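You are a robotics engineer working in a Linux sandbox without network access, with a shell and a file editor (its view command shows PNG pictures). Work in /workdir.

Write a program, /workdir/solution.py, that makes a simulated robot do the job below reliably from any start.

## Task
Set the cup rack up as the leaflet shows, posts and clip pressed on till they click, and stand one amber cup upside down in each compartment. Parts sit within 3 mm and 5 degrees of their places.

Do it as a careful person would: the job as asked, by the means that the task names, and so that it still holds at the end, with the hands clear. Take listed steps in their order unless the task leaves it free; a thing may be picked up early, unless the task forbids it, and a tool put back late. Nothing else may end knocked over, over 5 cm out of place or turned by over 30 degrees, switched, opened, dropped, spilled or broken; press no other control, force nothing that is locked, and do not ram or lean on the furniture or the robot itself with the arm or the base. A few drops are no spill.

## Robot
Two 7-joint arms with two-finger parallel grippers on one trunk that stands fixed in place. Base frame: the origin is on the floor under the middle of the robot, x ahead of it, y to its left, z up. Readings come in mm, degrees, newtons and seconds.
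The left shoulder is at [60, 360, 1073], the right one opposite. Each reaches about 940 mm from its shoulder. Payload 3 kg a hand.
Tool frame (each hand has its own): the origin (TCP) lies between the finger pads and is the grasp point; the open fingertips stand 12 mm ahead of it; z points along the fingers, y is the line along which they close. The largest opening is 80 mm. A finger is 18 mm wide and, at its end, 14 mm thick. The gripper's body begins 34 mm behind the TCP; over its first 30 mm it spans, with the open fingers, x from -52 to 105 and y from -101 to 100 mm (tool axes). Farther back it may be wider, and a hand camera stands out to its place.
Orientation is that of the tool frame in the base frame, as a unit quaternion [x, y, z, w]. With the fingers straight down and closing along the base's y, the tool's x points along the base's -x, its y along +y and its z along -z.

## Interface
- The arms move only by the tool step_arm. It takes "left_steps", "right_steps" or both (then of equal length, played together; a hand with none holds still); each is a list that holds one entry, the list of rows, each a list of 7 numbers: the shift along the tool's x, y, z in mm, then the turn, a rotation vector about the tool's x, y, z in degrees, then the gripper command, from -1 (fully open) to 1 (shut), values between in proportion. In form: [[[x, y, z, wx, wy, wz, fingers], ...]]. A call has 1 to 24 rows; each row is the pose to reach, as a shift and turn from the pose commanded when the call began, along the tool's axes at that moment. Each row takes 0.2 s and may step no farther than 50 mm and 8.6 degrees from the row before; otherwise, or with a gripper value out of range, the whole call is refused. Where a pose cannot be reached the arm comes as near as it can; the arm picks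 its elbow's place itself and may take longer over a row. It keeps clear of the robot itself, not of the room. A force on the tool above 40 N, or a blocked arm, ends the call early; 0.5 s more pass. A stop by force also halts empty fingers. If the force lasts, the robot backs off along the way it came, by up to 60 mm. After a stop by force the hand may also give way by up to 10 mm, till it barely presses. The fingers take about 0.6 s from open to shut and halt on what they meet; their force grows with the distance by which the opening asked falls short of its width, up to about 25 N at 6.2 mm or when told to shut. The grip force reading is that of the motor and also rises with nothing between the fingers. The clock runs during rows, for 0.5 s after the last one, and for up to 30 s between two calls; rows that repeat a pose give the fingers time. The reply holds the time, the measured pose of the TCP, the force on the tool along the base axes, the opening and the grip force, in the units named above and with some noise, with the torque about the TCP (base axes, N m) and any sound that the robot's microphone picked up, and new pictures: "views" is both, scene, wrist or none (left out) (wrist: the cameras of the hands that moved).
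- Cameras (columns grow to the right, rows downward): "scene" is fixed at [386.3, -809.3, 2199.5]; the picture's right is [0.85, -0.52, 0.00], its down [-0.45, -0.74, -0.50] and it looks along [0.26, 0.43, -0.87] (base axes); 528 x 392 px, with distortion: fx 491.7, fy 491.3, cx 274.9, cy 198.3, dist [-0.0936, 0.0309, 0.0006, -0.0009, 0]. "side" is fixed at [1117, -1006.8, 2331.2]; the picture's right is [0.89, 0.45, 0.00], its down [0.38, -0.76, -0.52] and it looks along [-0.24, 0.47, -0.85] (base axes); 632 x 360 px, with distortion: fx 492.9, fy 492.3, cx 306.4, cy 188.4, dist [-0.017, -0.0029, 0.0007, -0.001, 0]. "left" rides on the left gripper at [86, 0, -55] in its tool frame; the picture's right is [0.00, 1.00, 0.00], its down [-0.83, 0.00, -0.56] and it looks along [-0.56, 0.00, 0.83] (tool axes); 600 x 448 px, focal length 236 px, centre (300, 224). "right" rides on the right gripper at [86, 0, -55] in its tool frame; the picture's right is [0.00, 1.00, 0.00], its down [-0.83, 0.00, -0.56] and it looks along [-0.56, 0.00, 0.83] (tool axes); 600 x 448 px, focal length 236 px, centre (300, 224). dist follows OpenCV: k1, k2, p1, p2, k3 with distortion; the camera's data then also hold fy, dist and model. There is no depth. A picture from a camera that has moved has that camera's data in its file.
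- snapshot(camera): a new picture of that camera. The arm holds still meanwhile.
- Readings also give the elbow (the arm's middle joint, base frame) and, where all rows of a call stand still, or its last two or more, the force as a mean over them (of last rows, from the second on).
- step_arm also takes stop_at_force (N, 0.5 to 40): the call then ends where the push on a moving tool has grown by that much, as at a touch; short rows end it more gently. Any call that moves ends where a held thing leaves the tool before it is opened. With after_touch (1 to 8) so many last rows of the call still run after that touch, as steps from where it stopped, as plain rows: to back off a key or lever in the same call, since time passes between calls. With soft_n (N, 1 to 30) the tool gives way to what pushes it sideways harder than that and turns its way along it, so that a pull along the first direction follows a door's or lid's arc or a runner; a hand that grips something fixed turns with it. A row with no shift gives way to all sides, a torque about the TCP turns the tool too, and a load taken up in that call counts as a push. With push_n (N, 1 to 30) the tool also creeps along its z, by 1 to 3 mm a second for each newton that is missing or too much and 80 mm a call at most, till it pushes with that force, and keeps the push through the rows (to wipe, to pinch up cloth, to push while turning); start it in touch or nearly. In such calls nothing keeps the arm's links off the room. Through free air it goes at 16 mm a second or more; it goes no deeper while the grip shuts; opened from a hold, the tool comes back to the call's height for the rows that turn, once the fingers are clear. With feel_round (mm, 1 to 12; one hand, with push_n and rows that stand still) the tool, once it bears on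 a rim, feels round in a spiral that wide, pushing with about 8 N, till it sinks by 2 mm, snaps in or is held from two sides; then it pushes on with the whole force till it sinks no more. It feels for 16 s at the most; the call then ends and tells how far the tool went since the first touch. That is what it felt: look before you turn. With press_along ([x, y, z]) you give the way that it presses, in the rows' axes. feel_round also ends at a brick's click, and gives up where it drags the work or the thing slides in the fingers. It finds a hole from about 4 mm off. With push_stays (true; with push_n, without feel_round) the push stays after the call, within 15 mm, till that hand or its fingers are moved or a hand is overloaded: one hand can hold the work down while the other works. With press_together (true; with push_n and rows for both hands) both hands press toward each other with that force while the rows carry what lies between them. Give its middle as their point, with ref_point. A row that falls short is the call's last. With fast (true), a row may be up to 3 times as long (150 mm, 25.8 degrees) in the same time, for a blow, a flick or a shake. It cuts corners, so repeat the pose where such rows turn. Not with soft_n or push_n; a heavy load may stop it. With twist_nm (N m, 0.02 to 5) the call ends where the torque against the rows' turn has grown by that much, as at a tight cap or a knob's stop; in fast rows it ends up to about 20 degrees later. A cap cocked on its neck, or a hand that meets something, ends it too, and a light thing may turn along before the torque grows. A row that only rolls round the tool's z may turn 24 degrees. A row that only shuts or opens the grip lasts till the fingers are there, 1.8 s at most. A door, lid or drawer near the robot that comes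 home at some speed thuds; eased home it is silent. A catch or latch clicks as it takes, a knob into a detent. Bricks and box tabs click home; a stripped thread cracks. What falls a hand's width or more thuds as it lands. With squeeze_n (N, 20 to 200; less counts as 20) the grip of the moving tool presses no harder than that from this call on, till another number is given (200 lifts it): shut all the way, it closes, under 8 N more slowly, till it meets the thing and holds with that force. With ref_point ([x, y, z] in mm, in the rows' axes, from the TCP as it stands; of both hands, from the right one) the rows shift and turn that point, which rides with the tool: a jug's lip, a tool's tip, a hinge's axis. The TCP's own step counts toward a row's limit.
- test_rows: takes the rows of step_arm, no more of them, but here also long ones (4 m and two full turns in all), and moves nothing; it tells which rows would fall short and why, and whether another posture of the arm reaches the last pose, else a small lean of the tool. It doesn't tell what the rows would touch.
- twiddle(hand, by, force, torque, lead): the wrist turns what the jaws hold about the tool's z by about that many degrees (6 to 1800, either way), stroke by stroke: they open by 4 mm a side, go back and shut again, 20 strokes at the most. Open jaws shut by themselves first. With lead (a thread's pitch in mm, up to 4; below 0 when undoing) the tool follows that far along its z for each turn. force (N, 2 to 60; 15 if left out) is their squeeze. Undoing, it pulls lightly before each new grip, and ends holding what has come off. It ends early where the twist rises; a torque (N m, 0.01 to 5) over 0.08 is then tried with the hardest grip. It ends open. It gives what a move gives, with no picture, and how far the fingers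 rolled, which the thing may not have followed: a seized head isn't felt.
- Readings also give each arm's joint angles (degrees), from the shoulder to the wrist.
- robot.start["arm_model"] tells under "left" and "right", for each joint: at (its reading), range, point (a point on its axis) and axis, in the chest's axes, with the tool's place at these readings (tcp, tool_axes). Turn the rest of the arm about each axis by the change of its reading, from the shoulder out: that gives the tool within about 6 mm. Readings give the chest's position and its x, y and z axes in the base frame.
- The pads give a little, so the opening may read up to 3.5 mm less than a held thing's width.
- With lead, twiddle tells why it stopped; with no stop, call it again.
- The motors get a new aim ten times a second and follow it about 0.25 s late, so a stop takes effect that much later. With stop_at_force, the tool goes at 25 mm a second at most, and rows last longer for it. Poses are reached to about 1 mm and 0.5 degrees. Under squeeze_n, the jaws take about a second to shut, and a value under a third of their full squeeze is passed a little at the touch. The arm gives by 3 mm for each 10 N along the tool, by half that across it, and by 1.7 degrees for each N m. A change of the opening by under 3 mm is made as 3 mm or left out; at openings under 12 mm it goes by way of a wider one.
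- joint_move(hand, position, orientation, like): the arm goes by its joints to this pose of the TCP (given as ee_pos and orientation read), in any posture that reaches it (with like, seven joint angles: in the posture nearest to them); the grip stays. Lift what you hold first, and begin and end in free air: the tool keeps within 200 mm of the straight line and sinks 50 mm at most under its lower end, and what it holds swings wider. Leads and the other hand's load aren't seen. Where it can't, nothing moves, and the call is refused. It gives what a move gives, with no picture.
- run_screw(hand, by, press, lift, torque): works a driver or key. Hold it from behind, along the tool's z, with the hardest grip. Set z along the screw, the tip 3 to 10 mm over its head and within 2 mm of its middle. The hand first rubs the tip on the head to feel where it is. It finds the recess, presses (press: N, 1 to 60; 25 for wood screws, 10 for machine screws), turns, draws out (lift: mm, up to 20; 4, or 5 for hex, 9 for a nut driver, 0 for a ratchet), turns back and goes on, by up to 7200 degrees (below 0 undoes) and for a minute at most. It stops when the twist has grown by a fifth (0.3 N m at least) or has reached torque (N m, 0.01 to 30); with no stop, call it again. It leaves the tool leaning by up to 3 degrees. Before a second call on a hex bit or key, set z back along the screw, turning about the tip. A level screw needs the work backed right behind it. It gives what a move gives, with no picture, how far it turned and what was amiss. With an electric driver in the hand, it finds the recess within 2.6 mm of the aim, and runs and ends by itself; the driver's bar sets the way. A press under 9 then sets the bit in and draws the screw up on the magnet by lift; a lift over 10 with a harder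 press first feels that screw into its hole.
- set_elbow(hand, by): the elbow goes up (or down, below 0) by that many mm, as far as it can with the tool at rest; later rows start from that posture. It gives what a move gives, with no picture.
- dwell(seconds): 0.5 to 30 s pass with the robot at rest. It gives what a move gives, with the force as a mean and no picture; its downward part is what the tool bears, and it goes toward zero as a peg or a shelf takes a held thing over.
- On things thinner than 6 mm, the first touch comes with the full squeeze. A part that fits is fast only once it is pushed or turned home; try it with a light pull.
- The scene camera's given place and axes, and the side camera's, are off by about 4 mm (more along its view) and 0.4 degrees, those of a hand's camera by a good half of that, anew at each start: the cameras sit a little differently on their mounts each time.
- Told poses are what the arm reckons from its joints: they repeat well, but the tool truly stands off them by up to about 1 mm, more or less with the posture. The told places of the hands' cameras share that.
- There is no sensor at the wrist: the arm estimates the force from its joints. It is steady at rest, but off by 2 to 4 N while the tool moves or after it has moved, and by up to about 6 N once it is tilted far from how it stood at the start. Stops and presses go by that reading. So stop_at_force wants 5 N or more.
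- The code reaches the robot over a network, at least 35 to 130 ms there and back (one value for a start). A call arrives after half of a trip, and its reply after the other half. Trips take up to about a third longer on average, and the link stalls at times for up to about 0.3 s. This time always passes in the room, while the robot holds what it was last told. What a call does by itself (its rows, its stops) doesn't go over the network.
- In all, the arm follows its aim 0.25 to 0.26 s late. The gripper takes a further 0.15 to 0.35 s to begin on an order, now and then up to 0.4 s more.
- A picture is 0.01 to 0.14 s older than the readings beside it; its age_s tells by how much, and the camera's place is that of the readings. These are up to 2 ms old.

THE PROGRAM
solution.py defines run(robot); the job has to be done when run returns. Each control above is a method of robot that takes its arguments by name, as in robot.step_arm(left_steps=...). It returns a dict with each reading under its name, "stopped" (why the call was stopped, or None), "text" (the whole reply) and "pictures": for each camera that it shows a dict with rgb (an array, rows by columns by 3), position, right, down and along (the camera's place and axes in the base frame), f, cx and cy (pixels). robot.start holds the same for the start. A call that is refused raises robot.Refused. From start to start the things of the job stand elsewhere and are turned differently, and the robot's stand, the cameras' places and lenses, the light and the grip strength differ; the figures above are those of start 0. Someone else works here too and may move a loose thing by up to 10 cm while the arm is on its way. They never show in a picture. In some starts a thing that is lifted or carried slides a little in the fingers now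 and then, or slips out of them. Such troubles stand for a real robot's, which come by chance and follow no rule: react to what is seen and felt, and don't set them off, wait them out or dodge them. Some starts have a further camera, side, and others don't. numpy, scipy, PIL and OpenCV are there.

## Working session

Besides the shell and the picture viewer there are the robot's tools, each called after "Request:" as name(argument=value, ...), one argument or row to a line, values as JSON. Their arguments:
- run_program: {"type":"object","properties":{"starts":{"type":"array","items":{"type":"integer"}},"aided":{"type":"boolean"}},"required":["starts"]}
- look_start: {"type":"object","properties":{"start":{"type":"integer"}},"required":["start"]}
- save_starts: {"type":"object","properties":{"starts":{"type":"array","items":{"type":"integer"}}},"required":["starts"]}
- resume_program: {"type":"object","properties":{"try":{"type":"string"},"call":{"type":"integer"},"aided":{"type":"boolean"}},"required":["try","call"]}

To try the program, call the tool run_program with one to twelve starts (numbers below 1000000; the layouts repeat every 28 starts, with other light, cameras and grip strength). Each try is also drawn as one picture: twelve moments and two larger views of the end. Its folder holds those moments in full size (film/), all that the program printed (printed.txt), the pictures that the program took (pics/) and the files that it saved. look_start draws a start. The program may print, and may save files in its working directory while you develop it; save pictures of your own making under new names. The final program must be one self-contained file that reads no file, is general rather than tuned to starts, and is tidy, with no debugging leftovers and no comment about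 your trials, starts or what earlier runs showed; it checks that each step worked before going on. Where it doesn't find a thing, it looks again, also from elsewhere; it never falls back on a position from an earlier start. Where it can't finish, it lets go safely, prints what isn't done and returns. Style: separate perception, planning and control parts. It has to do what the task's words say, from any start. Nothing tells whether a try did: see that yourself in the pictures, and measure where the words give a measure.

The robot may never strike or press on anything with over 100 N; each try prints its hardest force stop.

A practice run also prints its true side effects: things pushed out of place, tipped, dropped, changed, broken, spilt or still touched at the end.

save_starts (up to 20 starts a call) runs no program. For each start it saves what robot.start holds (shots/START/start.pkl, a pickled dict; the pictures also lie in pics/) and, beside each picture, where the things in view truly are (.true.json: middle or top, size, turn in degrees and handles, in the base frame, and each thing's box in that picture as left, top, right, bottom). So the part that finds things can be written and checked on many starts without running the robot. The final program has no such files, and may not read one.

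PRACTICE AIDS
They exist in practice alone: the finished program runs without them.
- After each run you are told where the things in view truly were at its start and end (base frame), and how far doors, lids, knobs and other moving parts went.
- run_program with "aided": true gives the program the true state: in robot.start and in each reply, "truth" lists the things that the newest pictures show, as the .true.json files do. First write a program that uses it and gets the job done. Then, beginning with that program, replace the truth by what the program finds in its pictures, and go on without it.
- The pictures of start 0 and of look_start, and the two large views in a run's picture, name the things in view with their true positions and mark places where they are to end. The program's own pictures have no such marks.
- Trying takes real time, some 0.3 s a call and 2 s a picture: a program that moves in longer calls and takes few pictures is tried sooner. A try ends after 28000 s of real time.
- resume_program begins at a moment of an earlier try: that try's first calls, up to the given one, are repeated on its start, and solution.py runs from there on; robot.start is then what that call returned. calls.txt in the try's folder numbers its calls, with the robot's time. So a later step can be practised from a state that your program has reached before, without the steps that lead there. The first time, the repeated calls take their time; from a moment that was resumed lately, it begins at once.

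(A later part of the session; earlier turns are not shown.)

```bash
cd /workdir/dev; cat src/60_planning.py src/65_handover.py
```

```text
# ======================================================================================
# Planning: reach, free room and routes
# ======================================================================================

SHOULDERS = {"left": np.array([60.0, 360.0, 1073.0]), "right": np.array([60.0, -360.0, 1073.0])}
OTHER = {"left": "right", "right": "left"}
OUTWARD = {"left": 1, "right": -1}
ARM_LENGTH, WRIST_TO_TCP, WRIST_OFFSET = 719.0, 207.0, 88.0
ROLL_RANGE, MOST_LEAN = (-108, 198), 58
CAMERA_PLACE, CAMERA_LEAN = np.array([86.0, 0.0, -55.0]), 34.0
WIDE_OPEN = 80.0
HAND_SPHERES = np.array([(0, y, -10, 30) for y in (-40, 0, 40)] + [(0, y, -72, 45) for y in (-70, -25, 25, 70)]
                        + [(90, 0, -65, 35)] + [(0, 0, z, 58) for z in (-125, -175, -225)], float)


def pointing(yaw, lean=0.0):
    """The tool looking along `yaw` with its fingers down, leant forward about their closing line."""
    return turn(z=yaw) @ turn(y=180 - lean)


def lean_of(tool):
    return 180 - tilt_of(tool)


def looking_at(target, yaw, elevation, distance):
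    """The tool pose whose camera looks down at the target by `elevation`, along `yaw`."""
    tool = pointing(yaw, 90 - elevation - CAMERA_LEAN)
    eye = apply(pose(target) @ turn(z=yaw) @ turn(y=elevation), (-distance, 0, 0))
    return pose(eye) @ tool @ pose(-CAMERA_PLACE)


def parked(side):
    return shift(470, 430 * OUTWARD[side], 990) @ pointing(-20 * OUTWARD[side])


def bearing(side, point):
    away = point - SHOULDERS[side]
    return np.degrees(np.arctan2(away[1], away[0]))


def shoulder_from_wrist(side, tool):
    return apply(inverse(tool), SHOULDERS[side]) + WRIST_TO_TCP * UP


def roll_of(side, tool):
    """How far the last joint has turned the hand's camera away from the shoulder."""
    x, y, _ = shoulder_from_wrist(side, tool)
    return (np.degrees(np.arctan2(y, x)) + 135) % 360 - 135


def spare_reach(side, tool):
    """By how much the arm is short of being stretched at a tool pose; negative where it cannot get there."""
    if lean_of(tool) > MOST_LEAN or not ROLL_RANGE[0] < roll_of(side, tool) < ROLL_RANGE[1]:
        return -np.inf
    x, y, z = shoulder_from_wrist(side, tool)
    return ARM_LENGTH - np.hypot(np.hypot(x, y) - WRIST_OFFSET, z)


def arm_spheres(side, tool):
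    """Spheres (x, y, z, radius) that cover the hand, the wrist and the forearm."""
    shoulder = SHOULDERS[side]
    wrist = apply(tool, (*WRIST_OFFSET * unit(shoulder_from_wrist(side, tool)[:2]), -WRIST_TO_TCP))
    bend = np.sqrt(max(ARM_LENGTH ** 2 - np.sum((wrist - shoulder) ** 2), 0))
    forearm = np.linspace(wrist, (wrist + shoulder + bend * UP) / 2, 6)
    return np.vstack([np.c_[apply(tool, HAND_SPHERES[:, :3]), HAND_SPHERES[:, 3]], np.c_[forearm, np.full(6, 85)]])


def arms_clear(side, tools, other_tool, margin=20.0):
    """Whether an arm keeps clear of the other one at all these tool poses."""
    own, other = np.vstack([arm_spheres(side, tool) for tool in tools]), arm_spheres(OTHER[side], other_tool)
    return bool(np.min(cdist(own[:, :3], other[:, :3]) - own[:, 3:] - other[:, 3]) > margin)


@lru_cache(maxsize=64)
def hand_corners(gap):
    """The points of a hand that can be its lowest."""
    ys = (-gap / 2 - 14, -gap / 2, gap / 2, gap / 2 + 14)
    return np.vstack([lattice((-6, 6), ys, [12]), lattice((-9, 9), ys, [9]),
                      lattice((-15, 15), np.linspace(-101, 101, 9), [-36]),
                      lattice((-53, 72, 112), (-20, 20), (-44, -84)), circle(70, -250, 8)[:, :3]])


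def obstacle_points(others):
    return np.vstack([np.zeros((0, 3))] + [apply(place, shape.skin) for shape, place in others])


def backed_off(tool, distance):
    """The tool drawn back as steeply as it can go without a finger brushing what lies between them."""
    closing = tool[:3, 1]
    return pose(distance * unit(UP - closing[2] * closing)) @ tool


def free_room(tool, gap, obstacles, level):
    """The room, up to 10 mm, that the obstacle points and the table leave a hand that comes from above."""
    lowest = apply(tool, hand_corners(gap))[:, 2].min()
    near = obstacles[(obstacles[:, 2] > lowest - 10) & (np.abs(obstacles[:, :2] - tool[:2, 3]).max(axis=1) < 150)]
    room = min(lowest - level, 10.0)
    for distance in (0, 12, 30):
        if len(near) and room > 0:
            room = min(room, clearance(hand_solids(gap), apply(inverse(backed_off(tool, distance)), near)))
    return room


def stations(start, route, spacing=25.0):
    """Closely spaced poses along a route."""
    tools = []
    for first, second in zip([start, *route], route):
        distance, angle = apart(first, second)
        count = 1 + int(max(distance, 2 * angle) / spacing)
        tools += [between(first, second, (k + 1) / count) for k in range(count)]
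    return tools


def plan_route(side, start, goal, moving, obstacles, level):
    """Waypoints up, across and down to the goal that keep the moving points (tool frame) above all obstacles."""
    way = [start, goal]
    rolls = [roll_of(side, tool) for tool in way]
    if abs(rolls[1] - rolls[0]) > 120:
        middle = between(start, goal, 0.5)[:3, 3]
        way.insert(1, pose(middle) @ pointing(bearing(side, middle) + np.mean(rolls)))
    height, tree = -np.inf, cKDTree(obstacles[:, :2])
    for tool in [start, *stations(start, way[1:])]:
        points = apply(tool, moving)
        tops = [obstacles[below, 2].max(initial=level + MAT_HEIGHT) for below in tree.query_ball_point(points[:, :2], 28)]
        height = max(height, tool[2, 3] + np.max(tops - points[:, 2]) + 15)
    raised = [shift(z=max(0, height - tool[2, 3])) @ tool for tool in way]
    route = [*raised, goal]
    return [tool for before, tool in zip([start, *route], route) if max(apart(before, tool)) > 1e-3] or [goal]


# ======================================================================================
# Planning: grasps, pushes and viewpoints
# ======================================================================================

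@dataclass
class Grasp:
    """A tool pose in a thing's frame, the thing's width there, and what speaks against it."""
    tool: np.ndarray
    width: float
    cost: float

    @property
    def opening(self):
        return min(self.width + 15, WIDE_OPEN)


@dataclass
class Transfer:
    """How a hand takes a thing and brings it to a goal, with the tool's poses there."""
    side: str
    thing: Thing
    grasp: Grasp
    take: np.ndarray
    leave: np.ndarray
    cost: float


@lru_cache
def grasps(shape):
    """The grasps from above on a standing thing, the best first."""
    if shape is RACK:
        found = [Grasp(shift(RACK_WALL / 2 - RACK_HALF[0], offset, RACK_HEIGHT - 4 + up) @ pointing(yaw, lean),
                       RACK_WALL, 0.1 * abs(offset) + 0.3 * abs(lean) + up)
                 for offset, yaw, lean, up in product((0, 70, -70), (90, -90), (0, 15, -15, -30), (0, 9))]
    elif shape in DIVIDERS:
        found = [Grasp(shift(0, offset, shape.height - 4) @ pointing(-90, lean), shape.width,
                       0.15 * abs(offset) + 0.3 * abs(lean))
                 for offset, lean in product((0, 20, -20, 40, -40), range(-30, 19, 6))]
    elif shape is CLIP:
        found = [Grasp(shift(z=shape.height - 3) @ pointing(-90, lean), shape.width, 0.3 * abs(lean))
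                 for lean in range(-30, 21, 10)]
    else:
        z, leans = (POST_SHOULDER - 8, range(0, 41, 8)) if shape is POST else (CUP_HEIGHT - 13, range(-30, 26, 5))
        found = [Grasp(shift(z=z) @ pointing(0, lean) @ shift(z=-3), shape.width, 0.3 * abs(lean)) for lean in leans]
    return sorted(found, key=lambda grasp: grasp.cost)


@lru_cache
def spins(shape):
    """The turns about its own z that leave a shape as it is."""
    step = 15 if shape.rounds else 360 if shape in (RACK, TRAY) else 180
    return [turn(z=angle) for angle in range(0, 360, step)]


def strain_of(side, tool, roll=0.0, margin=1.0):
    """How awkward a tool pose is for an arm that would like a certain roll; infinite if it cannot get there."""
    spare, own = spare_reach(side, tool), roll_of(side, tool)
    if spare < 8 * margin:
        return np.inf
    return 0.4 * max(0, 30 - spare) + 0.01 * abs(own - roll) + 0.1 * max(0, abs(own - 45) - 135)


def easiest(side, tools, roll, gap, obstacles, level, margin=1.0):
    """The least strain among tool poses, and the pose that has it; infinite if the hand gets to none."""
    best = (np.inf, None)
    for strain, k in sorted((strain_of(side, tool, roll, margin), k) for k, tool in enumerate(tools)):
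        if strain < best[0]:
            room = free_room(tools[k], gap, obstacles, level)
            if room > 1.5 * margin and strain + max(0, 7 - room) < best[0]:
                best = (strain + max(0, 7 - room), tools[k])
    return best


def plan_transfer(world, things, goal, choice):
    """The easiest way to bring one of some like things to the goal with one of a choice of grasps, or None."""
    best = None
    for thing in things:
        ends = [(place, obstacle_points(world.others(thing, *world.load(thing))
                                        + placed_at(place, world.members(thing)))) for place in (goal, thing.pose)]
        for grasp, side in product(choice, SHOULDERS):
            cost, tools = grasp.cost, []
            for place, obstacles in ends:
                if cost < (best.cost - 0.5 if best else np.inf):
                    options = [place @ spin @ grasp.tool for spin in spins(thing.shape)]
                    roll = roll_of(side, tools[0]) if tools else 0.0
                    strain, tool = easiest(side, options, roll, grasp.opening, obstacles, world.level)
                    cost, tools = cost + strain, [tool, *tools]
            if cost < (best.cost - 0.5 if best else np.inf):
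                best = Transfer(side, thing, grasp, *tools, cost)
    return best


def plan_delivery(world, side, part, own, goal, margin=0.3):
    """The tool pose that brings a part, held at the pose `own` in the tool frame, to the goal; or None."""
    tools = [goal @ spin @ inverse(own) for spin in spins(part.shape)]
    return easiest(side, tools, 0.0, part.shape.width + 10, obstacle_points(world.others(part)), world.level, margin)[1]


def plan_press(world, part):
    """The side and the tool pose that set the shut fingertips on top of a part, or None."""
    obstacles = obstacle_points(world.others(part))
    for lean, side in product((0, 8, 16, 24), SHOULDERS):
        tools = [part.pose @ shift(z=part.shape.height) @ pointing(yaw, lean) @ shift(z=-12) for yaw in range(0, 360, 30)]
        tool = easiest(side, tools, 0.0, 0.0, obstacles, world.level)[1]
        if tool is not None:
            return side, tool
    return None


def plan_drag(world, carrier, goal):
    """How to slide the rack by its front wall, or the tray by a divider or else a post that stands in it."""
    def handles(shapes):
        return [Grasp(part.own @ spin @ grasp.tool, grasp.width, grasp.cost + 0.05 * part.own[0, 3] + abs(part.own[1, 3]))
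                for part in world.load(carrier) if part.shape in shapes
                for grasp in grasps(part.shape) for spin in spins(part.shape)]

    choices = [grasps(RACK)] if carrier.shape is RACK else [handles(DIVIDERS), handles([POST])]
    return next(filter(None, (plan_transfer(world, [carrier], goal, choice) for choice in choices)), None)


def plan_push(world, carrier, target):
    """The side and the tool poses (before, at and after the touch) to push a carrier with two fingers, or None."""
    way = apply(inverse(carrier.pose), target)
    axis = int(abs(way[1]) > abs(way[0]))
    half, lean, height = (RACK_HALF, 30, 48) if carrier.shape is RACK else (TRAY_HALF, 0, 2.5)
    touch = upright(*carrier.pose[:2, 3], world.level, yaw_of(carrier.pose) + 90 * axis + 180 * (way[axis] < 0))
    touch = touch @ shift(-half[axis] - 8, 0, height)
    tools = [touch @ shift(x) @ pointing(0, lean) @ shift(z=-12) for x in (-10, 0, abs(way[axis]))]
    room = free_room(tools[0], WIDE_OPEN, obstacle_points(world.others()), world.level)
    spares = {side: min(spare_reach(side, tool) for tool in tools) for side in SHOULDERS}
    side = max(spares, key=spares.get)
    return (side, *tools) if spares[side] > 8 and room > 1.5 else None


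def viewpoints(side, target, level, swings, elevations, distances):
    """Tool poses within reach and well above the table from which a hand's camera sees the target."""
    for swing, elevation, distance in product(swings, elevations, distances):
        tool = looking_at(target, bearing(side, target) + swing, elevation, distance)
        if 25 < spare_reach(side, tool) < 400 and apply(tool, hand_corners(WIDE_OPEN))[:, 2].min() > level + 135:
            yield tool


def plan_overviews(side, target, level, swings=(-30, 30)):
    """For each swing to the side, the steepest view of the target that the hand can get."""
    firsts = [next(viewpoints(side, target, level, [swing], range(65, 24, -5), (320, 380)), None) for swing in swings]
    return [tool for tool in firsts if tool is not None]


def plan_watch(world, side, present, holder, gap, shape, place):
    """Where one hand watches best a part that the other holds, across that hand's own line of sight."""
    points = apply(place, shape.skin[::3])
    middle = points.mean(axis=0)
    across = unit(np.cross(UP, middle - apply(holder, CAMERA_PLACE)))

    def worth(tool):
        eye = apply(tool, CAMERA_PLACE)
        hidden = hidden_by(hand_solids(gap), *(apply(inverse(holder), p) for p in (eye, points)), 2.0)
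        return (1 - hidden.mean()) * (0.3 + abs(unit(middle - eye) @ across)) / np.linalg.norm(middle - eye)

    def effort(tool):
        return 0.85 if tool is present else 1 + apart(present, tool)[0] / 2000

    options = [*viewpoints(side, middle - 30 * UP, world.level, range(-60, 61, 15), (27, 35, 43), (300, 360, 420, 480))]
    if unit(apply(turn(y=CAMERA_LEAN), apply(inverse(present), middle) - CAMERA_PLACE))[2] > 0.93:
        options.append(present)
    for tool in sorted(options, key=lambda tool: -worth(tool) / effort(tool)):
        if arms_clear(side, stations(present, [tool], 50), holder) and arms_clear(side, [tool], holder, 45):
            return tool
    return present


# ======================================================================================
# Planning: picking up a part that has fallen over, and righting it between the hands
# ======================================================================================

MEETING_POINTS = [(x, y, TABLE_HEIGHT + z) for z in (150, 200) for y in (120, 0, -120) for x in (740, 690)]


@dataclass
class Handover:
    """The tool poses at which the other hand takes a part over, and its grasp."""
    give: np.ndarray
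    take: np.ndarray
    grasp: Grasp


@lru_cache
def all_grasps(shape):
    """The grasps on a part from all sides, but for its spins."""
    middle, found = shape.height / 2, []
    if shape.rounds:
        for z in (20, 33, 46) if shape is POST else (16, 38, 60, 78):
            width = shape.width if shape is POST else 2 * np.interp(z, shape.rounds[0][1::2], shape.rounds[0][::2])
            found += [(shift(z=z) @ pointing(0, lean), width, 0.05 * abs(z - middle)) for lean in range(0, 360, 15)]
    else:
        offsets = (0,) if shape is CLIP else (0, 35, -35, 70, -70)
        for y, lean in product(offsets, range(-45, 46, 15)):
            cost = 0.04 * abs(y) + 0.1 * abs(lean)
            found += [(shift(0, y, shape.height - 9) @ pointing(-90, lean), shape.width, cost),
                      (shift(0, y, 9) @ pointing(-90, 180 + lean), shape.width, cost)]
            found += [(shift(0, y, middle) @ turn(y=90) @ pointing(yaw, lean), shape.height, cost) for yaw in (90, -90)]
    if shape is CLIP:
        found += [(shift(z=z) @ pointing(0, lean), 2 * CLIP_HALF, 0) for z in (7, 15, 23) for lean in range(0, 360, 15)]
    depths = (0, 6, 12) if shape in DIVIDERS else (0, 4, 8)
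    return [Grasp(tool @ shift(z=-short), width, cost + 0.4 * short) for tool, width, cost in found for short in depths]


@lru_cache(maxsize=64)
def hand_points(gap):
    """Points that fill a hand."""
    grid = lattice(np.arange(-54, 113, 9), np.arange(-99, 100, 9), np.arange(11, -140, -9))
    inside = [(grid @ planes[:, :3].T + planes[:, 3]).max(axis=1) <= 0 for planes in hand_solids(gap)]
    return grid[np.any(inside, axis=0)]


def plan_meeting(world, part, giver, held, grasp):
    """Where two hands, leaning toward each other, can both be at their grasps on a part; or None."""
    tools = {giver: held.tool, OTHER[giver]: grasp.tool}
    left, right = tools["left"][:3, 2], tools["right"][:3, 2]
    y, z = unit(right - left), -unit(right + left)
    frame = pose((held.tool + grasp.tool)[:3, 3] / 2, np.c_[np.cross(y, z), y, z])
    obstacles = obstacle_points(world.others(part))
    for yaw, point in product((0, 25, -25), MEETING_POINTS):
        place = upright(*point, yaw) @ inverse(frame)
        if (sum(strain_of(side, place @ tool) for side, tool in tools.items()) < 4.5
                and apply(place, part.shape.skin)[:, 2].min() > world.level + 30
                and clearance(part.shape.solids, apply(inverse(place), obstacles)) > 20
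                and all(free_room(shift(z=-15) @ place @ tool, WIDE_OPEN, obstacles, world.level) > 9
                        for tool in tools.values())):
            return Handover(place @ held.tool, place @ grasp.tool, grasp)
    return None


def handovers(world, part, giver, held, choice):
    """The ways to pass a held part to one of a choice of grasps of the other hand, the best first."""
    options = [Grasp(spin @ grasp.tool, grasp.width, grasp.cost + 15 * slant) for grasp in choice
               for spin in spins(part.shape) if (slant := abs(held.tool[:, 2] @ spin @ grasp.tool[:, 2])) < 0.37]
    giver_points = apply(held.tool, hand_points(held.opening))
    for grasp in sorted(options, key=lambda grasp: grasp.cost)[:400]:
        solids, back = hand_solids(grasp.opening), inverse(grasp.tool)
        if clearance(solids, apply(back, part.shape.skin)) > 3 and clearance(solids, apply(back, giver_points)) > 7:
            if handover := plan_meeting(world, part, giver, held, grasp):
                yield handover


def useful_grasps(world, part, goals):
    """For each hand, the grasps with which it can bring the part to one of the goals."""
    return {side: [grasp for grasp in grasps(part.shape)
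                   if any(plan_delivery(world, side, part, inverse(grasp.tool), goal, 2.0) is not None for goal in goals)]
            for side in SHOULDERS}


def plan_handover(world, part, giver, held, useful, twice=True):
    """A handover that gives the other hand a useful grasp, or else the first of two that lead to one; or None."""
    taker = OTHER[giver]
    direct = next(handovers(world, part, giver, held, useful[taker]), None)
    if direct or not twice:
        return direct
    firsts = islice(handovers(world, part, giver, held, all_grasps(part.shape)), 30)
    return next((first for first in firsts if plan_handover(world, part, taker, first.grasp, useful, False)), None)


def pickups(world, part):
    """The ways in which a hand can take a part as it lies, the easiest first."""
    obstacles, options = obstacle_points(world.others()), []
    for grasp, spin in product(all_grasps(part.shape), spins(part.shape)):
        tool = part.pose @ spin @ grasp.tool
        if lean_of(tool) < 50:
            options += [Transfer(side, part, grasp, tool, tool, grasp.cost + 0.25 * lean_of(tool) + strain_of(side, tool))
                        for side in SHOULDERS]
    found = []
    for option in sorted(options, key=lambda option: option.cost)[:1500]:
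        if option.cost < np.inf and len(found) < 60:
            room = free_room(option.take, option.grasp.opening, obstacles, world.level)
            option.cost += 0.3 * max(0, 5 - room)
            found += [option] * bool(room > 1)
    return sorted(found, key=lambda option: option.cost)


def plan_rescue(world, part, goals):
    """How to pick up a part that lies in any way so that it can get to one of the goals; or None."""
    useful, options = useful_grasps(world, part, goals), pickups(world, part)
    for twice, option in [*product([False], options), *product([True], options[:8])]:
        held = Grasp(inverse(part.pose) @ option.take, option.grasp.width, 0)
        if (any(plan_delivery(world, option.side, part, inverse(held.tool), goal, 2.0) is not None for goal in goals)
                or plan_handover(world, part, option.side, held, useful, twice)):
            return option
    return None


def plan_fetch(world, seats):
    """Which part to take next for like seats, and how. Parts that lie about or are in the way come first."""
    shape, goals = seats[0].shape, [world.goal(seat) for seat in seats]
    loose = sorted(world.loose(shape), key=lambda part: apart(part.pose, goals[0])[0])
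    astray = [part for part in loose if part.carrier is world.rack or tilt_of(part.pose) > 6]
    for part in astray:
        if transfer := plan_transfer(world, [part], goals[0], grasps(shape)) or plan_rescue(world, part, goals):
            return transfer
    standing = [part for part in loose if part not in astray]
    transfers = (plan_transfer(world, standing, goal, grasps(shape)) for goal in goals)
    return next(filter(None, chain(transfers, (plan_rescue(world, part, goals) for part in standing))), None)


def plan_laying_down(world, side, part):
    """The tool pose, turned as it is, that lays a held part on the freest spot of the table within reach."""
    tool, skin = part.carrier.pose, apply(part.pose, part.shape.skin)
    taken = cKDTree(obstacle_points(world.others(part))[:, :2])
    spots = lattice(*[np.arange(low + 100, high - 100, 30) for low, high in WORK_AREA], [world.level])
    moves = [pose(spot - [*part.middle[:2], skin[:, 2].min()]) for spot in spots]
    return max(moves, key=lambda move: taken.query(apply(move, skin)[:, :2])[0].min() - strain_of(side, move @ tool)) @ tool
```

```bash
cd /workdir/dev; cat src/70_arms.py src/80_skills.py
```

```text
# ======================================================================================
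# Control: the arms
# ======================================================================================

MAX_ROWS = 24


class Trouble(Exception):
    """A step did not go as planned."""


class Arm:
    """One arm with its hand and camera, and their newest readings. `pose` is that of the tool."""

    def __init__(self, arms, side):
        self.arms, self.side = arms, side
        self.mount, self.gains = np.eye(4), np.ones(3)
        self.read(arms.robot.start)
        self.opening, self.held_width = self.gap, None

    def read(self, reply):
        rotation = Rotation.from_quat(reply[f"{self.side}_orientation"]).as_matrix()
        self.pose = pose(reply[f"{self.side}_ee_pos"], rotation)
        self.gap = reply[f"{self.side}_finger_gap"]
        self.force = np.array(reply[f"{self.side}_wrist_force"])

    @property
    def other(self):
        return self.arms[OTHER[self.side]]

    def play(self, path, **options):
        """Runs through up to MAX_ROWS tool poses. Returns why it stopped early, or None."""
        fingers = float(np.clip(1 - 2 * self.opening / WIDE_OPEN, -1, 1))
        rows = [[*as_step(inverse(self.pose) @ tool).tolist(), fingers] for tool in path]
        stopped = self.arms.call("step_arm", **{f"{self.side}_steps": [rows]}, **options)["stopped"]
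        for arm in self.arms.values():
            if arm.held_width and (arm.gap < arm.held_width - 2 or arm is self and "left the tool" in (stopped or "")):
                arm.held_width = None
                raise Trouble(f"the load slipped in the {arm.side} hand")
        return stopped

    def rows(self, waypoints, pace):
        """Tool poses at most `pace` apart that ease from waypoint to waypoint, in pieces of one call each."""
        path = []
        for first, second in zip([self.pose, *waypoints], waypoints):
            distance, angle = apart(first, second)
            ease_in = [] if path else [0.4]
            speeds = ease_in + [1.0] * int(np.ceil(max(distance / pace, angle / 7.5) - sum(ease_in) - 0.4)) + [0.4]
            path += [between(first, second, share) for share in np.cumsum(speeds) / sum(speeds)]
        return np.array_split(np.array(path), -(-len(path) // MAX_ROWS))

    def move(self, *waypoints, pace=30.0, **options):
        """Goes straight from waypoint to waypoint, expecting nothing in the way."""
        for piece in self.rows(waypoints, pace):
            stopped = self.play(piece, **options)
            distance, angle = apart(self.pose, piece[-1])
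            if stopped or distance > 15 or angle > 5:
                raise Trouble(stopped or f"the {self.side} arm fell short")

    def rise(self, height, **options):
        self.move(shift(z=height) @ self.pose, **options)

    def feel(self, *waypoints, force=8.0, pace=5.0):
        """Goes slowly through the waypoints till it touches. Returns how far above the last one it ends."""
        for piece in self.rows(waypoints, pace):
            if self.play(piece, stop_at_force=force):
                break
        return self.pose[2, 3] - waypoints[-1][2, 3]

    def open(self, opening):
        self.opening, self.held_width = min(opening, WIDE_OPEN), None
        self.play([self.pose] * 3)

    def grip(self, width):
        self.open(0.0)
        if not max(width - 4, 1.5) < self.gap < width + 3:
            raise Trouble(f"the fingers shut to {self.gap:.0f} mm instead of {width:.0f} mm")
        self.held_width = self.gap

    def look(self):
        picture = self.arms.robot.snapshot(camera=self.side)["pictures"][self.side]
        hands = {arm.side: (arm.pose, arm.gap) for arm in self.arms.values()}
        return View(picture, self.side, hands, self.mount, self.gains)


class Arms(dict):
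    """Both arms by their sides, and the number of clicks heard so far."""

    def __init__(self, robot):
        self.robot, self.clicks = robot, 0
        super().__init__({side: Arm(self, side) for side in SHOULDERS})

    def from_above(self):
        return sorted(self.values(), key=lambda arm: -arm.pose[2, 3])

    def call(self, control, **arguments):
        try:
            reply = getattr(self.robot, control)(**arguments)
        except self.robot.Refused as refusal:
            raise Trouble(str(refusal)) from refusal
        for arm in self.values():
            arm.read(reply)
        self.clicks += any(sound in str(reply.get("heard")) for sound in ("snap", "click"))
        return reply


# ======================================================================================
# Control: skills
# ======================================================================================

LOOKOUTS = {name: np.array([790.0, y, TABLE_HEIGHT + 30]) for name, y in (("left", 200), ("middle", -100), ("right", -400))}
SWINGS = ((-30, 30), (-10, 45), (-45, 10))
SAFE_HEIGHT = 165.0


class Worker:
    """The robot at the table, with what it knows of the things there."""

    def __init__(self, robot):
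        self.arms, self.world = Arms(robot), World()
        self.setbacks, self.taken_at = 0, None

    @property
    def holder(self):
        return next((arm for arm in self.arms.values() if self.world.load(arm)), None)

    # Moving about

    def route(self, arm, goal):
        load = self.world.load(arm)
        moving = [hand_corners(max(arm.gap, arm.opening))] + [apply(part.own, part.shape.skin[::4]) for part in load]
        obstacles = obstacle_points(self.world.others(*load))
        return plan_route(arm.side, arm.pose, goal, np.vstack(moving), obstacles, self.world.level)

    def park(self, arm):
        arm.move(*self.route(arm, parked(arm.side)), pace=40)

    def clear_way(self, arm, route):
        """Parks the other hand if it is in the way of a route."""
        if not arms_clear(arm.side, stations(arm.pose, route, 50), arm.other.pose):
            if arm.other.held_width:
                raise Trouble("the arms are in each other's way")
            self.park(arm.other)

    def go(self, arm, goal):
        """Takes a hand to a pose over everything on the table."""
        route = self.route(arm, goal)
        self.clear_way(arm, route)
        arm.move(*route, pace=24 if arm.held_width else 40)

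    def look_from(self, arm, tool):
        self.stand_by(arm, tool)
        return arm.look()

    def stand_by(self, arm, tool):
        """Takes a hand to a pose with its fingers, if they are empty, out of its camera's way."""
        opening = arm.opening if arm.held_width else WIDE_OPEN
        if max(apart(arm.pose, tool)) > 3 or opening != arm.opening:
            arm.opening = opening
            self.go(arm, tool)

    # Finding things

    def overviews(self, arm, near):
        tools = plan_overviews(arm.side, near, self.world.level, SWINGS[self.setbacks % len(SWINGS)])
        if not tools:
            raise Trouble(f"the {arm.side} hand gets no view")
        return [self.look_from(arm, tool) for tool in tools]

    def calibrate(self, arm, near):
        """Finds the rack with one hand's camera, and from it that camera's errors."""
        views = self.overviews(arm, near)
        mount, gains = shift_of_mount(views) @ arm.mount, white_gains(views[0], self.world.level)
        for view in views:
            view.correct(mount, gains)
        rack, fit = find_level_thing(views, alone(RACK), self.world.level)
        if not confirmed(views, RACK, rack, fit, ()):
            raise Trouble("the rack is not in sight")
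        error, rack = calibrate_mount(views, upright(*rack[:3, 3], yaw_of(rack)))
        arm.mount, arm.gains = error @ mount, gains
        return rack

    def survey(self):
        """Finds the rack, the cups, and the tray with the parts in its stands."""
        world, left, right = self.world, self.arms["left"], self.arms["right"]
        world.rack, world.parts = None, []
        rack = self.calibrate(right, LOOKOUTS["middle"])
        views = self.overviews(right, LOOKOUTS["right"])
        again = self.calibrate(left, rack[:3, 3] + 30 * UP)
        world.level, world.rack = (rack[2, 3] + again[2, 3]) / 2, Thing(RACK, again)
        find_standing_parts(world, views, CUP)
        views = self.overviews(left, LOOKOUTS["left"])
        tray, fit = find_level_thing(views, alone(TRAY) + TRAY_STANDS, world.level, world.others())
        if not confirmed(views, TRAY, tray, fit, world.others()):
            raise Trouble("the tray is not in sight")
        world.tray = Thing(TRAY, tray)
        world.parts += [Thing(shape, own, world.tray) for shape, own in TRAY_STANDS]

    def review_carrier(self, arm, carrier):
        views = self.overviews(arm, carrier.pose[:3, 3] + 30 * UP)
        if not find_carrier(self.world, views, carrier):
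            raise Trouble(f"the {carrier.shape.name} is not in sight")
        return views

    def review(self):
        """Looks over the table anew; with a part in the hand, only at the rack."""
        world, left, right = self.world, self.arms["left"], self.arms["right"]
        if self.holder:
            self.review_carrier(self.holder, world.rack)
            return
        for arm, carrier in ((right, world.rack), (left, world.tray), (right, None)):
            views = self.review_carrier(arm, carrier) if carrier else self.overviews(arm, LOOKOUTS["right"])
            forget_missing(world, views)
            for shape in world.missing():
                find_standing_parts(world, views, shape)

    def back_off(self):
        """After a setback: raises the hands, with the fingers off everything but a part that they still hold."""
        self.setbacks += 1
        for arm in self.arms.values():
            load = self.world.load(arm)
            if load:
                arm.open(0.0)
            if load and arm.gap > 1.5:
                arm.held_width = arm.gap
            elif not arm.opening:
                self.world.parts = [part for part in self.world.parts if part not in load]
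                arm.open(arm.gap + 12)
        for arm in self.arms.from_above():
            height = self.world.level + SAFE_HEIGHT - arm.pose[2, 3]
            if height > 5:
                self.clear_way(arm, [shift(z=height) @ arm.pose])
                arm.rise(height, pace=12)

    def withdraw(self):
        self.back_off()
        for arm in self.arms.from_above():
            if not arm.held_width:
                self.park(arm)

    # Taking

    def lower_fingers(self, arm, tool, further=0.0):
        if arm.feel(backed_off(tool, 28), backed_off(tool, -further)) > further + 3:
            raise Trouble("the fingers met something on their way down")

    def take(self, transfer):
        """Shuts the fingers on a thing, after a last look from just above it."""
        arm, thing = self.arms[transfer.side], transfer.thing
        grasp = inverse(thing.pose) @ transfer.take
        arm.opening = transfer.grasp.opening
        self.clear_way(arm, [shift(z=80) @ transfer.take, shift(z=80) @ transfer.leave, transfer.leave])
        self.go(arm, backed_off(transfer.take, 50))
        if not track_before_taking(self.world, [arm.look()], thing):
            raise Trouble(f"the {thing.shape.name} is not where it was")
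        self.lower_fingers(arm, thing.pose @ grasp, further=4.0 * (tilt_of(thing.pose) > 45))
        arm.grip(transfer.grasp.width)
        self.taken_at = arm.pose
        return arm

    def drag(self, arm, carrier, goal):
        """Slides the rack or the tray, which the hand has taken, over the table."""
        arm.move(goal @ inverse(self.world.levelled(carrier)) @ arm.pose, pace=8)
        carrier.put(goal)
        self.release(arm)
        if not track_carrier(self.world, [arm.look()], carrier):
            raise Trouble(f"the {carrier.shape.name} did not follow the hand")

    def push(self, carrier, target):
        plan = plan_push(self.world, carrier, target)
        if not plan:
            raise Trouble(f"there is no room to push the {carrier.shape.name}")
        arm, planned_for = self.arms[plan[0]], carrier.pose
        self.clear_way(arm, [*plan[1:], shift(z=90) @ plan[-1]])
        if not track_carrier(self.world, [self.look_from(arm, shift(z=70) @ plan[1])], carrier):
            raise Trouble(f"the {carrier.shape.name} is not where it was")
        before, touch, after = (shift(*(carrier.pose - planned_for)[:2, 3]) @ tool for tool in plan[1:])
        self.lower_fingers(arm, before)
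        arm.feel(after, force=25)
        carrier.put(shift(*(arm.pose - touch)[:2, 3]) @ carrier.pose)
        back = before @ inverse(touch) @ arm.pose
        arm.move(back, shift(z=90) @ back, pace=15)
        if not track_carrier(self.world, [arm.look()], carrier):
            raise Trouble(f"the {carrier.shape.name} did not follow the hand")

    def fetch(self, seats):
        transfer = plan_fetch(self.world, seats)
        if not transfer:
            raise Trouble(f"no {seats[0].shape.name} is in sight and within reach")
        arm, part = self.take(transfer), transfer.thing
        part.put(part.pose, arm)
        arm.rise(25, pace=6)

    def hand_over(self, handover):
        """Passes the held part to the other hand."""
        giver, taker = self.holder, self.holder.other
        part, = self.world.load(giver)
        self.go(giver, handover.give)
        taker.opening = handover.grasp.opening
        taker.move(*self.route(taker, handover.take @ shift(z=-150)), handover.take @ shift(z=-60))
        planned_for = part.pose
        if not track_passed(self.world, [giver.look(), taker.look()], part):
            raise Trouble(f"the {part.shape.name} is not seen in the hand")
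        if apart(nearest_like(part.shape, part.pose, planned_for), planned_for)[1] > 12:
            return
        tool = part.pose @ handover.grasp.tool
        if taker.feel(tool @ shift(z=-35), tool) > 3:
            taker.move(taker.pose @ shift(z=-100), pace=10)
            raise Trouble("the fingers met something on their way to the other hand")
        taker.grip(handover.grasp.width)
        part.put(part.pose, taker)
        self.taken_at = None
        giver.open(giver.gap + 12)
        giver.move(giver.pose @ shift(z=-40), giver.pose @ shift(z=-150), pace=15)

    def release(self, arm):
        arm.open(arm.gap + 11)
        arm.move(backed_off(arm.pose, 60), pace=15)

    def put_down(self):
        """Sets the held part down where its hand took it, or else on a free spot."""
        arm = self.holder
        part, = self.world.load(arm)
        tool = plan_laying_down(self.world, arm.side, part) if self.taken_at is None else self.taken_at
        self.go(arm, shift(z=40) @ tool)
        arm.feel(shift(z=-4) @ tool)
        self.world.parts.remove(part)
        self.release(arm)

    # Seating

    def both_views(self, arm):
        views = [arm.look(), arm.other.look()]
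        if not track_together(self.world, *views, self.world.rack):
            raise Trouble("the rack is not where it was")
        return views

    def insert(self, arm, part, seat):
        """Lines the held part up over its seat, as both cameras see it, and lowers it in."""
        overrun, slack = 4.0, seat.depth / 2 if part.shape in PUSH_FITS else 3.5
        for _ in range(4):
            if not track_held(self.world, self.both_views(arm), part):
                self.put_down()
                raise Trouble(f"the {part.shape.name} is not seen in the hand")
            tool = nearest_like(part.shape, self.world.goal(seat), part.pose) @ inverse(part.own)
            entry = shift(z=seat.depth) @ tool
            distance, angle = apart(arm.pose, shift(z=10) @ entry)
            if distance > 5 or angle > 3:
                arm.move(shift(z=20) @ entry, shift(z=10) @ entry, pace=6)
            elif arm.feel(shift(z=14) @ entry, entry, shift(z=-overrun) @ tool) < overrun + slack:
                return
            else:
                arm.rise(entry[2, 3] + 10 - arm.pose[2, 3], pace=6)
        raise Trouble(f"the {part.shape.name} does not go in")

    def press(self, arm, clicks):
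        """Presses straight down, harder and harder, till a new click is heard, and eases off again."""
        start, ordered = arm.pose[2, 3], 0.0
        while self.arms.clicks == clicks and arm.force[2] < 31 and start - arm.pose[2, 3] < 10 and ordered < 30:
            step = 6.0 if arm.force[2] < 12 else 2.5
            if arm.play([shift(z=-step * share) @ arm.pose for share in (0.3, 0.6, 1, 1)]):
                return
            ordered += step
        if ordered:
            arm.play([shift(z=ordered - (start - arm.pose[2, 3])) @ arm.pose] * 3)

    def press_home(self, part):
        """Presses with the fingertips on a part that sits in its place but has not clicked."""
        plan = plan_press(self.world, part)
        if not plan:
            raise Trouble(f"there is no room to press the {part.shape.name}")
        arm, touch = self.arms[plan[0]], inverse(part.pose) @ plan[1]
        arm.opening, clicks = 0.0, self.arms.clicks
        self.go(arm, shift(z=45) @ part.pose @ touch)
        if not track_carrier(self.world, [arm.look()], self.world.rack):
            raise Trouble("the rack is not where it was")
        arm.feel(shift(z=15) @ part.pose @ touch, shift(z=-6) @ part.pose @ touch)
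        self.press(arm, clicks)
        arm.rise(60, pace=15)
        part.clicked = self.arms.clicks > clicks
        if not part.clicked:
            raise Trouble("none was heard")

    def fill(self, seat, tool):
        """Brings the held part to its seat and checks that it sits there."""
        world, arm, watcher = self.world, self.holder, self.holder.other
        part, = world.load(arm)
        self.go(arm, shift(z=seat.depth + 10) @ tool)
        self.stand_by(watcher, plan_watch(world, watcher.side, watcher.pose, arm.pose, arm.gap, part.shape, part.pose))
        clicks = self.arms.clicks
        self.insert(arm, part, seat)
        if part.shape in PUSH_FITS:
            self.press(arm, clicks)
        part.clicked = part.shape in PUSH_FITS and self.arms.clicks > clicks
        part.put(nearest_like(part.shape, world.goal(seat), part.pose), world.rack, seat)
        self.release(arm)
        sits = track_seated(world, self.both_views(arm), part) and seat.holds(part.own)
        if part.clicked:
            part.own = seat.place
        elif not sits:
            part.seat = None
            raise Trouble(f"the {part.shape.name} does not sit right")

    def inspect(self):
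        """Checks from both sides that the cups still stand in the middles of their compartments."""
        world = self.world
        doubtful = [part for part in world.load(world.rack) if part.shape is CUP and part.seat]
        for arm in self.arms.values():
            if doubtful:
                views = self.review_carrier(arm, world.rack)
                doubtful = [cup for cup in doubtful
                            if not (track_resting(world, views, cup) and cup.seat.holds(cup.own, slack=0.6))]
        for cup in doubtful:
            cup.seat = None
```

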